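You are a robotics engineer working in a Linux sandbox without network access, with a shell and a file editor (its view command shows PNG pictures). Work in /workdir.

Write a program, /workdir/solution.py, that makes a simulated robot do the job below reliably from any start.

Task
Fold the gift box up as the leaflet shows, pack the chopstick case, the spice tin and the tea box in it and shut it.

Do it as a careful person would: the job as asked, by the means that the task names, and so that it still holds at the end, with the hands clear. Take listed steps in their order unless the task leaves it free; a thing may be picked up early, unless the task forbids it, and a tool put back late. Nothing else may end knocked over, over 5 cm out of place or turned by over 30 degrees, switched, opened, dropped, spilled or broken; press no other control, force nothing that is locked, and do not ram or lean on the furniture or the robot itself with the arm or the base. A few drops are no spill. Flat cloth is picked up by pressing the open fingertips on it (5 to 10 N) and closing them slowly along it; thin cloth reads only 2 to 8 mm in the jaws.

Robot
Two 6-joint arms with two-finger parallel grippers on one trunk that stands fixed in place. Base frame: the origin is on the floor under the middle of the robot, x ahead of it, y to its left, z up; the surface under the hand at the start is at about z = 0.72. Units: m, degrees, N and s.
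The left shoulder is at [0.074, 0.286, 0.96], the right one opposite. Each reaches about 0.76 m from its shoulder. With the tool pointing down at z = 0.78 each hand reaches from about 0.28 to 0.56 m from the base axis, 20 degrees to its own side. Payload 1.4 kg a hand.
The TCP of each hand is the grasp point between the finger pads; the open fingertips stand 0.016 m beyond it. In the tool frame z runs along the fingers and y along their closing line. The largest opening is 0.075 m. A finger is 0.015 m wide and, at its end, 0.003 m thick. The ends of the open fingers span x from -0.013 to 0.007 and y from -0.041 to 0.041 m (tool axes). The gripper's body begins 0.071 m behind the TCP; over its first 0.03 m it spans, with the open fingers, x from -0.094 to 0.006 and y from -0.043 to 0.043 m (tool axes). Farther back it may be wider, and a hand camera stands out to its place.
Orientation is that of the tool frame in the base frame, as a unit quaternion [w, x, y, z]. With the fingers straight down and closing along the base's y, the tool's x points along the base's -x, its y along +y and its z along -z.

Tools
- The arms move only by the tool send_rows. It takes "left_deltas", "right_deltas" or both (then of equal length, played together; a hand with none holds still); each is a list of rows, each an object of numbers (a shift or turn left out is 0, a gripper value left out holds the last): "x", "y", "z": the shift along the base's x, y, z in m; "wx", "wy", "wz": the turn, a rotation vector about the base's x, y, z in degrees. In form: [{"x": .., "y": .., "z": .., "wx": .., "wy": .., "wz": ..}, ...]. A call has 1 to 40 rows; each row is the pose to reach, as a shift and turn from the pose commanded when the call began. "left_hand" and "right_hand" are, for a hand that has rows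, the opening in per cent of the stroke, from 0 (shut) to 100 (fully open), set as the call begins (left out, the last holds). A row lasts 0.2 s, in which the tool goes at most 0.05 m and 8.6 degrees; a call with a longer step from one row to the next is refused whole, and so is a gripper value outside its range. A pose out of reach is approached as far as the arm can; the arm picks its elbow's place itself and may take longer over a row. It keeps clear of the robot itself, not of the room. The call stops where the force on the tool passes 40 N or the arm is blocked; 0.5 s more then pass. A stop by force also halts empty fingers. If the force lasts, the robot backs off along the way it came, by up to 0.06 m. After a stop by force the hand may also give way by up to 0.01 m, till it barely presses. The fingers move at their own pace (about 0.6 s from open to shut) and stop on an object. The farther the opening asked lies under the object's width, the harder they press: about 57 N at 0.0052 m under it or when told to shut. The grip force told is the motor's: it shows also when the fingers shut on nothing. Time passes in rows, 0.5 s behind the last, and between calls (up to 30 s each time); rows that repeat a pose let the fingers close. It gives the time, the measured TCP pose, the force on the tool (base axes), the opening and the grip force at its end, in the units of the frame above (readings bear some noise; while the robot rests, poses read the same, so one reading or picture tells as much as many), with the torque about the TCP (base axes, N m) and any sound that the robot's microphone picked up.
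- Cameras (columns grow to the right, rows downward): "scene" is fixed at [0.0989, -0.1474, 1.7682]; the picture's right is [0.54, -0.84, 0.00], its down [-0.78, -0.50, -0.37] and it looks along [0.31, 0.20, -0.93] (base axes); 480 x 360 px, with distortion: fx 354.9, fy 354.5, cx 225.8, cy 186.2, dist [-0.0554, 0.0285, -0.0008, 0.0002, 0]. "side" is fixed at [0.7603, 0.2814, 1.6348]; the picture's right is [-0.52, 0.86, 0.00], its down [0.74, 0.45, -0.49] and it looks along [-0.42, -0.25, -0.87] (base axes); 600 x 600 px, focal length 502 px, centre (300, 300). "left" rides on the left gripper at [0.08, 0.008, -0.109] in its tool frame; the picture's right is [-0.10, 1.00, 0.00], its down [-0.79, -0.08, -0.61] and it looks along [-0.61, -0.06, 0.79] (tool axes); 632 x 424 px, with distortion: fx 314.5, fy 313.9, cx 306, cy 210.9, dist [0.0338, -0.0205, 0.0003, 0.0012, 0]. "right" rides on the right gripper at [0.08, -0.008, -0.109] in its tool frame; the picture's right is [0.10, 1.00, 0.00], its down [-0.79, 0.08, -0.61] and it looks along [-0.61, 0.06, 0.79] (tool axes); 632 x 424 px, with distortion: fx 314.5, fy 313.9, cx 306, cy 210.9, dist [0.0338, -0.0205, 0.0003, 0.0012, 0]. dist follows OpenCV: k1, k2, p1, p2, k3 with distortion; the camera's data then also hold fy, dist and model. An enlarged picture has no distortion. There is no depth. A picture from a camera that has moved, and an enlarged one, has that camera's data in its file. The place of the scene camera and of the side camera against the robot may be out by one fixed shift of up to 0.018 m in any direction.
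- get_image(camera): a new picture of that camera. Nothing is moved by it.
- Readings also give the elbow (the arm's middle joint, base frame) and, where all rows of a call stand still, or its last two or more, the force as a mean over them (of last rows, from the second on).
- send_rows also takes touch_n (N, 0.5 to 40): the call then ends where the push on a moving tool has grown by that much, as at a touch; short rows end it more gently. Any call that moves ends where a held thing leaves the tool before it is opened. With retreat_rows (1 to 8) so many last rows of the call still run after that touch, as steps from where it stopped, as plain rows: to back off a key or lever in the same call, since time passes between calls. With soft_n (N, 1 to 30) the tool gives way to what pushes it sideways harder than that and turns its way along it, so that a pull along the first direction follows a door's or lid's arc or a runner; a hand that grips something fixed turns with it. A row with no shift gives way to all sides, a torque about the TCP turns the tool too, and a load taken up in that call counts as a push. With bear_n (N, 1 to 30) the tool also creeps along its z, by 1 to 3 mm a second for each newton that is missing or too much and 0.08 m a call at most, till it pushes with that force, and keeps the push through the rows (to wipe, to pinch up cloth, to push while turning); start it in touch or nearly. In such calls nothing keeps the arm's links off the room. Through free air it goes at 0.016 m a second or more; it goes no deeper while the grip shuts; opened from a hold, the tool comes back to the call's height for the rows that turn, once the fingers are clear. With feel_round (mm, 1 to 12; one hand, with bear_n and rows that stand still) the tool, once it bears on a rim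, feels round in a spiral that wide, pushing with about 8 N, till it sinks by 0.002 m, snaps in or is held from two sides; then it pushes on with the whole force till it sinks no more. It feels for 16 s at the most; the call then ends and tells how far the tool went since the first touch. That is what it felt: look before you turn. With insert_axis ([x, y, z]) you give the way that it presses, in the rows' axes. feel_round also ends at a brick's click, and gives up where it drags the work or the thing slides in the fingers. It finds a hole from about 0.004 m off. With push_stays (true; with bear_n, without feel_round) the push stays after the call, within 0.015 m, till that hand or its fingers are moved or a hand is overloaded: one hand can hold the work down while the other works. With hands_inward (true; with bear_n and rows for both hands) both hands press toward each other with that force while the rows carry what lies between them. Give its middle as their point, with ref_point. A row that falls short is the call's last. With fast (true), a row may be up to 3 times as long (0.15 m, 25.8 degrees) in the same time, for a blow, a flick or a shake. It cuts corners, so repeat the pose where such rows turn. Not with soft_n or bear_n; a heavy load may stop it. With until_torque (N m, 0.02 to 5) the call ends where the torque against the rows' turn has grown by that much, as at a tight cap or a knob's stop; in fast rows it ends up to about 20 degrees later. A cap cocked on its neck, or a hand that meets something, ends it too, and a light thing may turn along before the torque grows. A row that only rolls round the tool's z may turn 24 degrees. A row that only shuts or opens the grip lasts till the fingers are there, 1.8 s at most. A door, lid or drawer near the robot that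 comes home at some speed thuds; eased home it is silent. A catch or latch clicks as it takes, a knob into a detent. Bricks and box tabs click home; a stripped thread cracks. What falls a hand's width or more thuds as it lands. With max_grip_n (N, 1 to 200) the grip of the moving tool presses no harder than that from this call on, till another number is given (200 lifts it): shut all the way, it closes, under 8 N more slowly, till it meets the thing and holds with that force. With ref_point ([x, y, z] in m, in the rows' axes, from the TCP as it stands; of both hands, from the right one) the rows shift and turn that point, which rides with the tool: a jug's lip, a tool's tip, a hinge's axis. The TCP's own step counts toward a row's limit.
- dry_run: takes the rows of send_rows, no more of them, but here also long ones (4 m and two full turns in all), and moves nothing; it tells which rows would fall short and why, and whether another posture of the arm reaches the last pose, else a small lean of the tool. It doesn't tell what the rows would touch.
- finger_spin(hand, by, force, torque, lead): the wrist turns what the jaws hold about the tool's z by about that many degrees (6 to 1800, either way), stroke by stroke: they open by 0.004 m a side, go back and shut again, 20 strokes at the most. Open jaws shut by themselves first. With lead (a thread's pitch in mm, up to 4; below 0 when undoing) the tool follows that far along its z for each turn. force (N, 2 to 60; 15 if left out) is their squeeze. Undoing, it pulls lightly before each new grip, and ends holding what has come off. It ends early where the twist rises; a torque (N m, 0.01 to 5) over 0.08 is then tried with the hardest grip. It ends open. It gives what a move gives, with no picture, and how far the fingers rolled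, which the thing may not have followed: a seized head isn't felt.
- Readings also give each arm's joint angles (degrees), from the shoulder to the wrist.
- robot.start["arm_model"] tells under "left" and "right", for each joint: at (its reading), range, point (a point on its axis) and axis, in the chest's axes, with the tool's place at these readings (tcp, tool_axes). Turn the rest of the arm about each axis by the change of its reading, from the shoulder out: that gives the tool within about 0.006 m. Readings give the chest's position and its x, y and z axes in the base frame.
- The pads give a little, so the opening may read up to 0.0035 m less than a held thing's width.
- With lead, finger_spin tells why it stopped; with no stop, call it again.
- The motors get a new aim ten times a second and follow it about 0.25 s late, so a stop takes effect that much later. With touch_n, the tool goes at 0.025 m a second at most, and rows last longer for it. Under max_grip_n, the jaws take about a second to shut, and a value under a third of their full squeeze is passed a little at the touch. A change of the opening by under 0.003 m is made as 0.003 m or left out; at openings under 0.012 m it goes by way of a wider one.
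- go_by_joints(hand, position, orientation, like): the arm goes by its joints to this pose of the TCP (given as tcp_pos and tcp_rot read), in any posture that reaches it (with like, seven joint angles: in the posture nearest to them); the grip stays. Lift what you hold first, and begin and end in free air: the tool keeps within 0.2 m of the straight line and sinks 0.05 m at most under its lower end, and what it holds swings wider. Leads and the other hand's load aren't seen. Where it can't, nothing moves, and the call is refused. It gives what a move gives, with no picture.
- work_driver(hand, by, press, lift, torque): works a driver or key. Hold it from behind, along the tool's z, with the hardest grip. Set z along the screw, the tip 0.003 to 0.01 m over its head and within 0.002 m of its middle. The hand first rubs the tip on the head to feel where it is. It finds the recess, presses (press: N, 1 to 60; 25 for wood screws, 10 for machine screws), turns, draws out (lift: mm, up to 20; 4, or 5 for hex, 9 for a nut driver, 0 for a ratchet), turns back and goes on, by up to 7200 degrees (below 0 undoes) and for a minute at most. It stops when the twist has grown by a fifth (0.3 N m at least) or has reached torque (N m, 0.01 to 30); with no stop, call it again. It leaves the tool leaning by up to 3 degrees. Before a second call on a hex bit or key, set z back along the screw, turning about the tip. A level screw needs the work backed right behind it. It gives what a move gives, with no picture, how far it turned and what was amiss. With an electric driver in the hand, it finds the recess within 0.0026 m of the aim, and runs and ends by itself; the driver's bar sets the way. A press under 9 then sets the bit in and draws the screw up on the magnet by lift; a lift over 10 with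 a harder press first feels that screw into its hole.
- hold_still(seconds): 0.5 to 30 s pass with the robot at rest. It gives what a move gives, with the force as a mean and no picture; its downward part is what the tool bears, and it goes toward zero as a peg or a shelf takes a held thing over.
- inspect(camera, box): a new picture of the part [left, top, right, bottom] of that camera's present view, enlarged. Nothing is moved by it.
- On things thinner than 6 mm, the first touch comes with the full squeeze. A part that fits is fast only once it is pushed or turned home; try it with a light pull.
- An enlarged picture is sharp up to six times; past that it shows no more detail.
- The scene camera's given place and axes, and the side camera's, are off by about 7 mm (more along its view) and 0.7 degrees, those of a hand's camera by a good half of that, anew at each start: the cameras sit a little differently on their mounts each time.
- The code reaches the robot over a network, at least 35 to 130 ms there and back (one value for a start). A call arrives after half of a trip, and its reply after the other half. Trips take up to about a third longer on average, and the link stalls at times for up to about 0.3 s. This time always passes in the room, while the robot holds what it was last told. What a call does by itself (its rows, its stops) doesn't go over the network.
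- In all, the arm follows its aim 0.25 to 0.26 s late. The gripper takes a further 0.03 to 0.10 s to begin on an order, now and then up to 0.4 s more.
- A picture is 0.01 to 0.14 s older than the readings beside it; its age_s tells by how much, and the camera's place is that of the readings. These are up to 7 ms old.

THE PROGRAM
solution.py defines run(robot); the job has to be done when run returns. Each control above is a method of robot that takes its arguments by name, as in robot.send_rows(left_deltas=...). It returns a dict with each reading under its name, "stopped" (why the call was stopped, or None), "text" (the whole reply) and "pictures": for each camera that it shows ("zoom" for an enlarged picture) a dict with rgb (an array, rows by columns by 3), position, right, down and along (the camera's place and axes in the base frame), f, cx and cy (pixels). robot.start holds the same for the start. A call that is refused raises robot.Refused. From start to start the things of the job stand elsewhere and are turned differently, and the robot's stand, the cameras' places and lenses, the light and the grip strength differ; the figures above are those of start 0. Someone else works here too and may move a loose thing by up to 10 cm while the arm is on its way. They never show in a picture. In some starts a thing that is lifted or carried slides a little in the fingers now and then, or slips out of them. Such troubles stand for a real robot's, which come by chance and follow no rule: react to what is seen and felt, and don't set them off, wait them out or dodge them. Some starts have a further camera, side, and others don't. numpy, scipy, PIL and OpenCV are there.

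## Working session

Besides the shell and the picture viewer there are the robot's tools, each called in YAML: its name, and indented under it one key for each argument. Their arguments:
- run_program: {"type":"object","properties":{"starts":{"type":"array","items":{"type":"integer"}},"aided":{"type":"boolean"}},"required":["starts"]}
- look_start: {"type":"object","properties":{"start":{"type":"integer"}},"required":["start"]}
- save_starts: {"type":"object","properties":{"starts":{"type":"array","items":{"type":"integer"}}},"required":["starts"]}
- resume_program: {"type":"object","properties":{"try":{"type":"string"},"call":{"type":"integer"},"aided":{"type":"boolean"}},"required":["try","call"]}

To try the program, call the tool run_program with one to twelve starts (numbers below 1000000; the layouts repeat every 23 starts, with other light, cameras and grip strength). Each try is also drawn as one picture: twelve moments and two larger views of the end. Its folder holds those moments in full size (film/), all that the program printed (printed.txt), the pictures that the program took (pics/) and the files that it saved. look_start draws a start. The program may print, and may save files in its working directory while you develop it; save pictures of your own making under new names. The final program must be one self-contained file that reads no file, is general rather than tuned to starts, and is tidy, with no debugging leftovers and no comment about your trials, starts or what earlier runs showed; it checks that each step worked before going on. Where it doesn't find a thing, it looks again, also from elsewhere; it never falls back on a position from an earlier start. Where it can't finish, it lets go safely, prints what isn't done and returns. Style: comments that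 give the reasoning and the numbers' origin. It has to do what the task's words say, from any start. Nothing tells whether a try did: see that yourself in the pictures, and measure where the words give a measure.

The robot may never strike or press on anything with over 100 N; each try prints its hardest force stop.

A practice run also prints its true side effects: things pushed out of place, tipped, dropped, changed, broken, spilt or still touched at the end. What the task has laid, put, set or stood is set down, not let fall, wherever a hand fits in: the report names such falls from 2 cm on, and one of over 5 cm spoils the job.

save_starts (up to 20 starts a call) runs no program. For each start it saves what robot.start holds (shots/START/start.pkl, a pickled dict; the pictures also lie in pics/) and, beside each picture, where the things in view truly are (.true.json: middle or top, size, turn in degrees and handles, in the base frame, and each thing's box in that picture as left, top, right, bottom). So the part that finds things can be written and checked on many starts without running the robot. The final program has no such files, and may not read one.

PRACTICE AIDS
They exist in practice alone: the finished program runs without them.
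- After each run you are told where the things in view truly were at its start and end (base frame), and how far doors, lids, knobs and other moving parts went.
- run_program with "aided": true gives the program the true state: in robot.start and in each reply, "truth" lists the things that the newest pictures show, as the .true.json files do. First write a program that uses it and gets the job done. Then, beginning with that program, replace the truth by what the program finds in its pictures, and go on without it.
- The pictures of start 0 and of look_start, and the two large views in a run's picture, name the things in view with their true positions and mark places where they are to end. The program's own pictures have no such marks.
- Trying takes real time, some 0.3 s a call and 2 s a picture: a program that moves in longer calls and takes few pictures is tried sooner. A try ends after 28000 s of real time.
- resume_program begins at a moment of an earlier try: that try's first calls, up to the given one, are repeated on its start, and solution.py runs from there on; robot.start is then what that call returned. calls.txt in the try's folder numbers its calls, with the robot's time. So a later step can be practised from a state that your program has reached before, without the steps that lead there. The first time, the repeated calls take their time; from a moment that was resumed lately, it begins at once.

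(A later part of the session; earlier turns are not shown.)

View /workdir/dev/t.png

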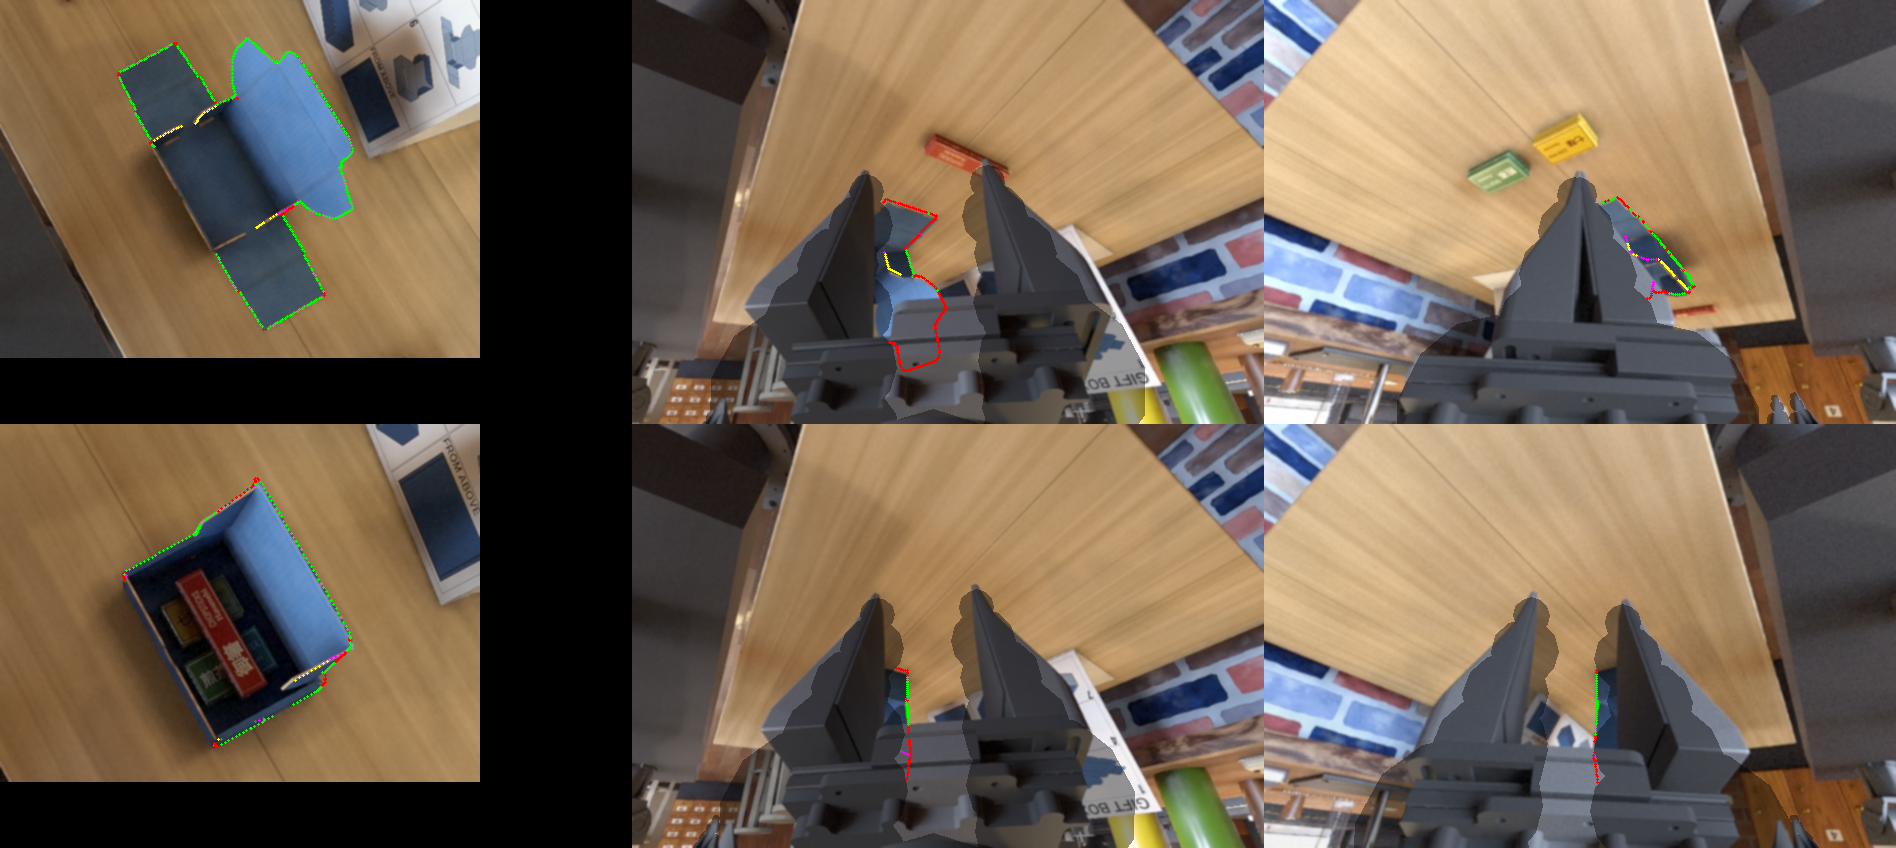

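```bash
cd /workdir && ls src && wc -l src/*.py
```

```text
a_geometry.py
b
b_shapes.py
c_vision.py
d_arm.py
dbg.py
e_rig.py
ed.py
f
f_goods.py
fake.py
g_job.py
l
mk
off.py
t1.py
t2.py
t3.py
t4.py
x.py
x2.py
   85 src/a_geometry.py
   95 src/b_shapes.py
  204 src/c_vision.py
  145 src/d_arm.py
   89 src/dbg.py
  253 src/e_rig.py
    7 src/ed.py
  141 src/f_goods.py
   12 src/fake.py
  383 src/g_job.py
   20 src/off.py
   12 src/t1.py
   21 src/t2.py
   14 src/t3.py
   18 src/t4.py
   16 src/x.py
   10 src/x2.py
 1525 total
```

```bash
cd /workdir/src && cat a_geometry.py b_shapes.py c_vision.py
```

```text
import contextlib
import copy
import heapq
import itertools
import re

import cv2
import numpy as np
from scipy import ndimage
from scipy.optimize import least_squares
from scipy.spatial import ConvexHull, cKDTree
from scipy.spatial.transform import Rotation

rad, deg, norm = np.radians, np.degrees, np.linalg.norm
UP = np.array([0, 0, 1.])
TABLE = .72


class Failed(Exception):
    """A step did not work."""


def vec(*v):
    return np.array(v + (0,) * (3 - len(v)), float)


def mm(*v):
    return vec(*v) / 1e3


def unit(v):
    return np.asarray(v, float) / (norm(v, axis=-1, keepdims=True) + 1e-12)


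def cos_sin(degrees):
    return np.cos(rad(degrees)), np.sin(rad(degrees))


def rotm(degrees):
    return cv2.Rodrigues(rad(np.asarray(degrees, float)))[0]


def rotv(R):
    return deg(Rotation.from_matrix(R[:3, :3]).as_rotvec())


def axes(z, x):
    """The rotation with this z axis whose x axis comes nearest to x."""
    z = unit(z)
    x = unit(x - z * np.dot(x, z))
    return np.column_stack([x, np.cross(z, x), z])


def pose(p, R=np.eye(3)):
    T = np.eye(4)
    T[:3, :3], T[:3, 3] = R, p
    return T


def turn(point, axis, degrees):
    R = rotm(np.multiply(axis, degrees))
    return pose(point - R @ point, R)


def inv(T):
    return pose(-T[:3, :3].T @ T[:3, 3], T[:3, :3].T)


def apply(T, p):
    return np.asarray(p, float) @ T[:3, :3].T + T[:3, 3]


def blend(A, B, t):
    return pose(A[:3, 3] + t * (B - A)[:3, 3], rotm(t * rotv(B @ inv(A))) @ A[:3, :3])


def gap(A, B):
    """Distance and angle between two poses."""
    return norm((A - B)[:3, 3]), norm(rotv(A @ inv(B)))


def raised(T, height):
    return pose(height * UP) @ T


def mirrored(half):
    return half + [(-x, y) for x, y in half[::-1] if x]


SIDE = {-1: 'left', 1: 'right'}
END = {-1: 'front', 1: 'back'}
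PANELS = {
    'base': (None, (0, 0), mirrored([(90.7, -56), (90.7, 56)])),
    'front wall': ('base', (0, -1), mirrored([(0, -107), (5, -108.2), (9, -111.7), (11, -117.6), (88.4, -117.6),
                                              (88.4, -56)])),
    'back wall': ('base', (0, 1), mirrored([(88.4, 56), (88.4, 117.9)])),
    'lid': ('back wall', (0, 1), mirrored([(82.6, 117.9), (82.6, 227.6)])),
    'tuck flap': ('lid', (0, 1), mirrored([(78.6, 227.6), (78.6, 261), (76.9, 269.3), (72.2, 276.4), (65, 281.1),
                                           (56.6, 282.8)]))}
PANELS.update({
    f'{side} {name}': (parent, (s, 0), [(s * x, y) for x, y in outline][::s])
    for s, side in SIDE.items() for name, parent, outline in (
        ('front ear', 'front wall',
         [(88.4, -115.8), (116, -114), (140, -100.3), (140, -63), (137, -58.7), (88.4, -58.5)]),
        ('back ear', 'back wall', [(88.4, 58.5), (137, 58.7), (140, 63), (140, 100.3), (116, 114), (88.4, 115.8)]),
        ('outer wall', 'base', [(90.7, -56.3), (152.7, -56.6), (152.7, 56.6), (90.7, 56.3)]),
        ('wall top', f'{side} outer wall', [(152.7, -53.7), (157.6, -53.7), (157.6, 53.7), (152.7, 53.7)]),
        ('inner wall', f'{side} wall top', [(157.6, -53.7), (218, -50.5), (218, 50.5), (157.6, 53.7)]),
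        ('lid wing', 'lid', [(82.6, 119.5), (95, 122.3), (102.8, 126.4), (109.6, 131.5), (117.5, 139.4),
                             (124.6, 148.3), (131, 157), (136, 166), (136, 203), (82.6, 222)]))})
GOODS = {'chopstick case': (130, 28, 17), 'spice tin': (70, 44, 18), 'tea box': (80, 46, 18)}


class Solid:
    """Flat panels joined by hinges. T is its pose, None until it has been seen."""

    def __init__(self, name, panels, thick, angle):
        self.name, self.panels, self.thick = name, panels, thick / 1e3
        self.T, self.angle = None, dict.fromkeys(panels, angle)
        outlines = [np.array(outline) / 1e3 for _, _, outline in panels.values()]
        self.corners = [np.c_[outline, [self.thick / 2] * len(outline)] for outline in outlines]
        self.hulls = [ConvexHull(outline).equations for outline in outlines]
        rim, skin = [], []
        for k, corners in enumerate(self.corners):
            for a, b in zip(corners, np.roll(corners, -1, 0)):
                n = int(norm(b - a) / .004)
                rim += [(k, a + (b - a) * (i + .5) / n, np.cross(unit(b - a), UP)) for i in range(n)]
            xs, ys, zs = [np.linspace(c.min(), c.max(), int(np.ptp(c) / .01) + 2) for c in corners.T]
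            skin += [(k, (x, y, zs[0])) for x in xs for y in ys]
        self.rim, self.skin = ([np.array(column) for column in zip(*rows)] for rows in (rim, skin))
        beyond = self.rim[1] + .0005 * self.rim[2]
        self.cut = ~np.any([self.within(hull, beyond) for hull in self.hulls], 0)

    @staticmethod
    def within(hull, points):
        return (points[:, :2] @ hull[:, :2].T + hull[:, 2]).max(1) < 0

    def posed(self, T=None, angles={}):
        other = copy.copy(self)
        other.T, other.angle = self.T if T is None else T, {**self.angle, **angles}
        return other

    def frames(self):
        """For each panel, the pose that takes it from the flat pattern to its place."""
        frames = {}
        for name, (parent, out, outline) in self.panels.items():
            hinge = mm(*out) * min(np.dot(outline, out)) + self.thick / 2 * UP
            frames[name] = frames.get(parent, self.T) @ turn(hinge, (out[1], -out[0], 0), self.angle[name])
        return frames

    def place(self, panels, points):
        F = np.array(list(self.frames().values()))[panels]
        return np.einsum('nij,nj->ni', F[:, :3, :3], points) + F[:, :3, 3]

    def cloud(self):
        return self.place(*self.skin)

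    def hit(self, eye, rays):
        """How far along each ray the first panel is met."""
        first = np.full(len(rays), np.inf)
        for F, hull in zip(self.frames().values(), self.hulls):
            start, way = apply(inv(F), eye), rays @ F[:3, :3]
            t = (self.thick / 2 - start[2]) / (way[:, 2] + 1e-12)
            first = np.where((t > 0) & (t < first) & self.within(hull, start + t[:, None] * way), t, first)
        return first


class Item(Solid):
    """A block: a top face with four sides folded down from it. T lies in the middle of the top."""

    def __init__(self, name):
        x, y, h = np.multiply(GOODS[name], (.5, .5, 1))
        panels = {'top': (None, (0, 0), mirrored([(x, -y), (x, y)]))}
        for s in (-1, 1):
            panels['end', s] = ('top', (s, 0), s * np.array([(x, -y), (x + h, -y), (x + h, y), (x, y)]))
            panels['flank', s] = ('top', (0, s), s * np.array(mirrored([(x, y), (x, y + h)])))
        super().__init__(name, panels, 0, -90)
        self.length, self.width, self.height = mm(*GOODS[name])


class View:
    """A picture and the pose T of its camera (x right, y down, z along)."""

    def __init__(self, picture):
        self.rgb = cv2.GaussianBlur(picture['rgb'].astype('f4'), (0, 0), .8)
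        self.size = np.array(self.rgb.shape[1::-1])
        self.T = pose(picture['position'], axes(picture['along'], picture['right']))
        self.f = np.array([picture['f'], picture.get('fy', picture['f'])])
        self.centre = np.array([picture['cx'], picture['cy']]) - .5
        self.dist = np.asarray(picture.get('dist', np.zeros(5)), float)
        self.clear = np.ones(self.rgb.shape[:2], 'f4')

    def project(self, points, T=None):
        X = apply(inv(self.T if T is None else T), points)
        x, y = (X[..., i] / np.maximum(X[..., 2], 1e-3) for i in (0, 1))
        r = np.minimum(x * x + y * y, 2)
        k1, k2, p1, p2, _ = self.dist
        k, xy = 1 + k1 * r + k2 * r * r, np.clip(2 * x * y, -2, 2)
        return self.centre + self.f * np.stack([x * k + p1 * xy + p2 * (r + 2 * np.minimum(x * x, 2)),
                                                y * k + p2 * xy + p1 * (r + 2 * np.minimum(y * y, 2))], -1)

    def rays(self, pixels):
        flat = cv2.undistortPoints(((pixels - self.centre) / self.f).reshape(-1, 1, 2), np.eye(3), self.dist)
        return unit(np.c_[flat[:, 0], np.ones(len(flat))]) @ self.T[:3, :3].T

    @staticmethod
    def at(image, pixels):
        return ndimage.map_coordinates(image, [pixels[..., 1], pixels[..., 0]], order=1, output='f4')

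    def wood(self):
        """The table's colour in this camera."""
        pixels = self.project(table_grid(vec(.55, 0, TABLE), (.25, .45), .01))
        colours = np.stack([self.at(self.rgb[..., i], pixels) for i in range(3)], -1)
        colours = colours[colours[..., 0] > 1.6 * colours[..., 2] + 5]
        if len(colours) < 50:
            raise Failed('the table is not in view')
        return np.median(colours, 0)

    def balance(self, wood):
        r, g, b = cv2.split((self.rgb * (1, .67, .37) / wood).astype('f4'))
        self.warmth = (r - b) / (r + b + .05)
        self.tint = (g - .476 * r - .524 * b) / (r + g + b + .15)
        self.red = r - .5 * b

    def hide(self, centres, radii):
        """Mark what the arms' spheres cover."""
        ring = np.transpose(cos_sin(np.arange(0, 360, 30)))
        for centre, radius in zip(centres, radii):
            if apply(inv(self.T), centre)[2] > radius + .015:
                across = axes(centre - self.T[:3, 3], self.T[:3, 0])[:, :2]
                outline = self.project(centre + radius * ring @ across.T)
                cv2.fillPoly(self.clear, [np.clip(outline, -9999, 9999).astype('i4')], 0)

    def colour(self, name):
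        """From 1, where a pixel has this thing's colour, to -1, where it surely has not."""
        if name == 'gift box':
            return np.interp(self.warmth, (-.15, .02, .15, .3), (1, 0, 0, -1))
        if name == 'chopstick case':
            return np.interp(self.tint, (-.09, -.02), (1, -1))
        own = (self.warmth > .42) == (name == 'spice tin')
        return np.minimum(np.interp(self.tint, (.01, .045), (-1, 1)), np.where(own, 1, -.3))

    def find_edges(self, thing, pixels, normals, outline, reach):
        """Along each normal: how many pixels off the thing's colour ends, and whether it does."""
        steps = np.arange(-reach - 3, reach + 3.1, .5)
        lines = pixels[:, None] + steps[:, None] * normals[:, None]
        if isinstance(thing, Item):
            level = self.at(self.tint, lines) * (1 if thing.name == 'chopstick case' else -1)
            inner, outer = level[:, :-12], level[:, 12:]
            valid = (inner < outer - .025) & (outer > -.02 + .25 * inner)
        else:
            level, warmth = self.at(self.red, lines), self.at(self.warmth, lines)
            inner, outer = warmth[:, :-12], warmth[:, 12:]
            valid = (inner < 0) & np.where(outline[:, None], outer > .15, warmth[:, 8:-4] > inner + .05)
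        slope, steps = level[:, 7:-5] - level[:, 5:-7], steps[6:-6]
        peak = slope >= ndimage.maximum_filter1d(slope, 3, mode='constant', cval=np.inf)
        score = slope * (valid & peak) * (1 - .5 * (steps / reach) ** 2)
        best = np.clip(score.argmax(1), 1, len(steps) - 2)
        a, b, c = (slope[np.arange(len(best)), best + i] for i in (-1, 0, 1))
        return steps[best] + np.clip((a - c) / np.minimum(a - 2 * b + c, -1e-9), -2, 2) / 4, score.max(1) > .006

    def edges(self, thing, screen=None):
        """The edge points of thing that should show: panel, place in the pattern, pixel, normal, on outline."""
        (panels, points, outward), eye = thing.rim, self.T[:3, 3]
        P = thing.place(panels, points)
        out, face = ((thing.place(panels, points + d) - P) for d in (outward, UP))
        facing, front = ((unit(eye - P) * d).sum(1) for d in (out, face))
        pixels = self.project(P)
        normals = unit(self.project(P + 1e-3 * np.cross(face, out)) - pixels)[:, ::-1] * (-1, 1) * np.sign(front)[:, None]
        inner = P - .0015 * out - eye
        seen = (thing.hit(eye, inner) > 1 - 1e-6) & (self.at(self.clear, pixels) > .99) & (abs(front) > .05)
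        if screen:
            seen &= screen.hit(eye, P + .003 * (out + UP) - eye) > 1
        outline = np.isinf(thing.hit(eye, self.rays(pixels + 1.5 * normals))) & np.isinf(
            thing.hit(eye, self.rays(pixels + (3 + .002 * self.f[0] / norm(inner, axis=1))[:, None] * normals)))
        use = seen & (outline | thing.cut & (facing > .3) & (thing.thick > 0))
        points = points + np.outer(np.sign(front) * ~(outline & (facing > 0)), thing.thick / 2 * UP)
        panels, points = panels[use], points[use]
        return panels, points, self.project(thing.place(panels, points)), normals[use], outline[use]


def table_grid(centre, half, step):
    x, y = (np.arange(-round(h / step), round(h / step) + 1) * step for h in half)
    return centre + np.stack(np.meshgrid(x, y, 0, indexing='ij'), -1)[:, :, 0]


def search(views, thing, half, yaws, step=.003):
    """Slide and turn thing over the table to where its outline covers most of its colour."""
    centre = thing.T[:3, 3]
    faces = [apply(F, corners) for F, corners in zip(thing.frames().values(), thing.corners)]
    size = round(1.2 * norm(np.vstack(faces) - centre, axis=1).max() / step) + 4
    grid = table_grid(centre, np.add(half, size * step), step)
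    maps = [view.at(view.colour(thing.name) * view.clear, view.project(grid)) for view in views]
    best = -np.inf, None
    for yaw in yaws:
        spin, total = turn(centre, UP, yaw), 0
        for view, seen in zip(views, maps):
            eye, shadow = view.T[:3, 3], np.zeros((2 * size + 1,) * 2, 'f4')
            for face in faces:
                rays = apply(spin, face) - eye
                cast = eye - centre + rays * (centre[2] - eye[2]) / np.minimum(rays[:, 2:], -.01)
                cv2.fillPoly(shadow, [np.round(cast[:, 1::-1] / step + size).astype('i4')], 1)
            total = total + cv2.matchTemplate(seen, shadow, cv2.TM_CCORR) / shadow.sum()
        i, j = np.unravel_index(total.argmax(), total.shape)
        if total[i, j] > best[0]:
            best = total[i, j], pose(grid[i + size, j + size] - centre) @ spin @ thing.T
    return thing.posed(best[1]), best[0]


def agreement(view, box):
    """How well a picture bears the model out: edge points that show, less those that don't, and card on wood."""
    _, _, pixels, normals, outline = view.edges(box)
    offset, found = view.find_edges(box, pixels, normals, outline, 4)
    shadow = np.zeros_like(view.clear)
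    for F, corners in zip(box.frames().values(), box.corners):
        cv2.fillPoly(shadow, [view.project(apply(F, corners)).round().astype('i4')], 1)
    cell = (.005 * view.f[0] / norm((view.T - box.T)[:3, 3])) ** 2
    return found @ (1 - (offset / 6) ** 2) - .4 * outline.sum() + (shadow * view.card).sum() / cell


def scan(views, box, hinge, angles):
    return max((box.posed(angles={hinge: angle}) for angle in angles),
               key=lambda other: sum(agreement(view, other) for view in views))


def fit(views, thing, reaches, loose=(.02, .02, 0, 0, 0, 10), hinges={}, camera=(0,) * 6, screen=None):
    """Pull the model's edges onto those in the pictures. Gives the model, the share of its outline found,
    and the information matrix."""
    spread = np.r_[camera, loose, list(hinges.values())]
    free, mounts = np.flatnonzero(spread), [view.T for view in views]

    def model(x):
        d = np.zeros(len(spread))
        d[free] = x * spread[free]
        angles = {name: thing.angle[name] + change for name, change in zip(hinges, d[12:])}
        return thing.posed(thing.T @ pose(d[6:9], rotm(d[9:12])), angles), pose(d[:3], rotm(d[3:6]))

    x = np.zeros(len(free))
    for reach in reaches:
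        now, nudge = model(x)
        trials = [model(x + 1e-3 * e) for e in np.eye(len(x))]
        rows = []
        for view, mount in zip(views, mounts):
            view.T = mount @ nudge
            panels, points, pixels, normals, outline = view.edges(now, screen)
            J = np.stack([((view.project(other.place(panels, points), mount @ shift) - pixels) * normals).sum(1)
                          for other, shift in trials], 1) * 1e3
            rows.append((J, outline, *view.find_edges(now, pixels, normals, outline, reach)))
        J, outline, offset, found = map(np.concatenate, zip(*rows))
        change, noise = 0 * x, max(reach / 4, .7)
        for _ in range(8):
            weight = found / noise ** 2 / (1 + ((offset - J @ change) / noise) ** 2) ** (1 if reach > 12 else 2)
            information = J.T @ (J * weight[:, None])
            change = np.linalg.solve(information + 10 * np.eye(len(x)), J.T @ (weight * offset) - 10 * x)
        x = x + change
    now, nudge = model(x)
    for view, mount in zip(views, mounts):
        view.T = mount @ nudge
    good = found & (abs(offset - J @ change) < 2)
    now.points, now.share = good.sum(), good[outline].sum() / max(outline.sum(), 1)
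    now.information = information / np.outer(spread[free], spread[free])
    return now


def table_bounds(view):
    """Least x, least y and greatest y of the table top, which is brighter than the floor around it."""
    grid = table_grid(vec(.4, 0, TABLE), (.32, .85), .004)
    pixels = view.project(grid)
    light = np.log(np.maximum(view.at(view.red, pixels), 0) + .05)
    usable = view.at(view.clear, pixels) > .99
    wood = usable & (view.at(view.warmth, pixels) > .3)
    x, y = grid[:, 0, 0], grid[0, :, 1]
    bounds = []
    for axis, way, allowed, band in ((0, 3, x < .42, abs(y) < .4), (1, 3, y < -.3, x > .36), (1, -3, y > .3, x > .36)):
        valid = np.roll(wood, -way, axis) & np.roll(usable, way, axis)
        drop = valid & (np.roll(light, -way, axis) - np.roll(light, way, axis) > .25)
        count, hits = (np.compress(band, m, 1 - axis).sum(1 - axis) for m in (valid, drop))
        share = ndimage.uniform_filter1d(hits / (count + 10), 5) * allowed
        places = (x, y)[axis]
        seen = places[count > 10]
        bounds.append(places[share.argmax()] if share.max() > .5 else seen.min() if way > 0 else seen.max())
    return bounds
```

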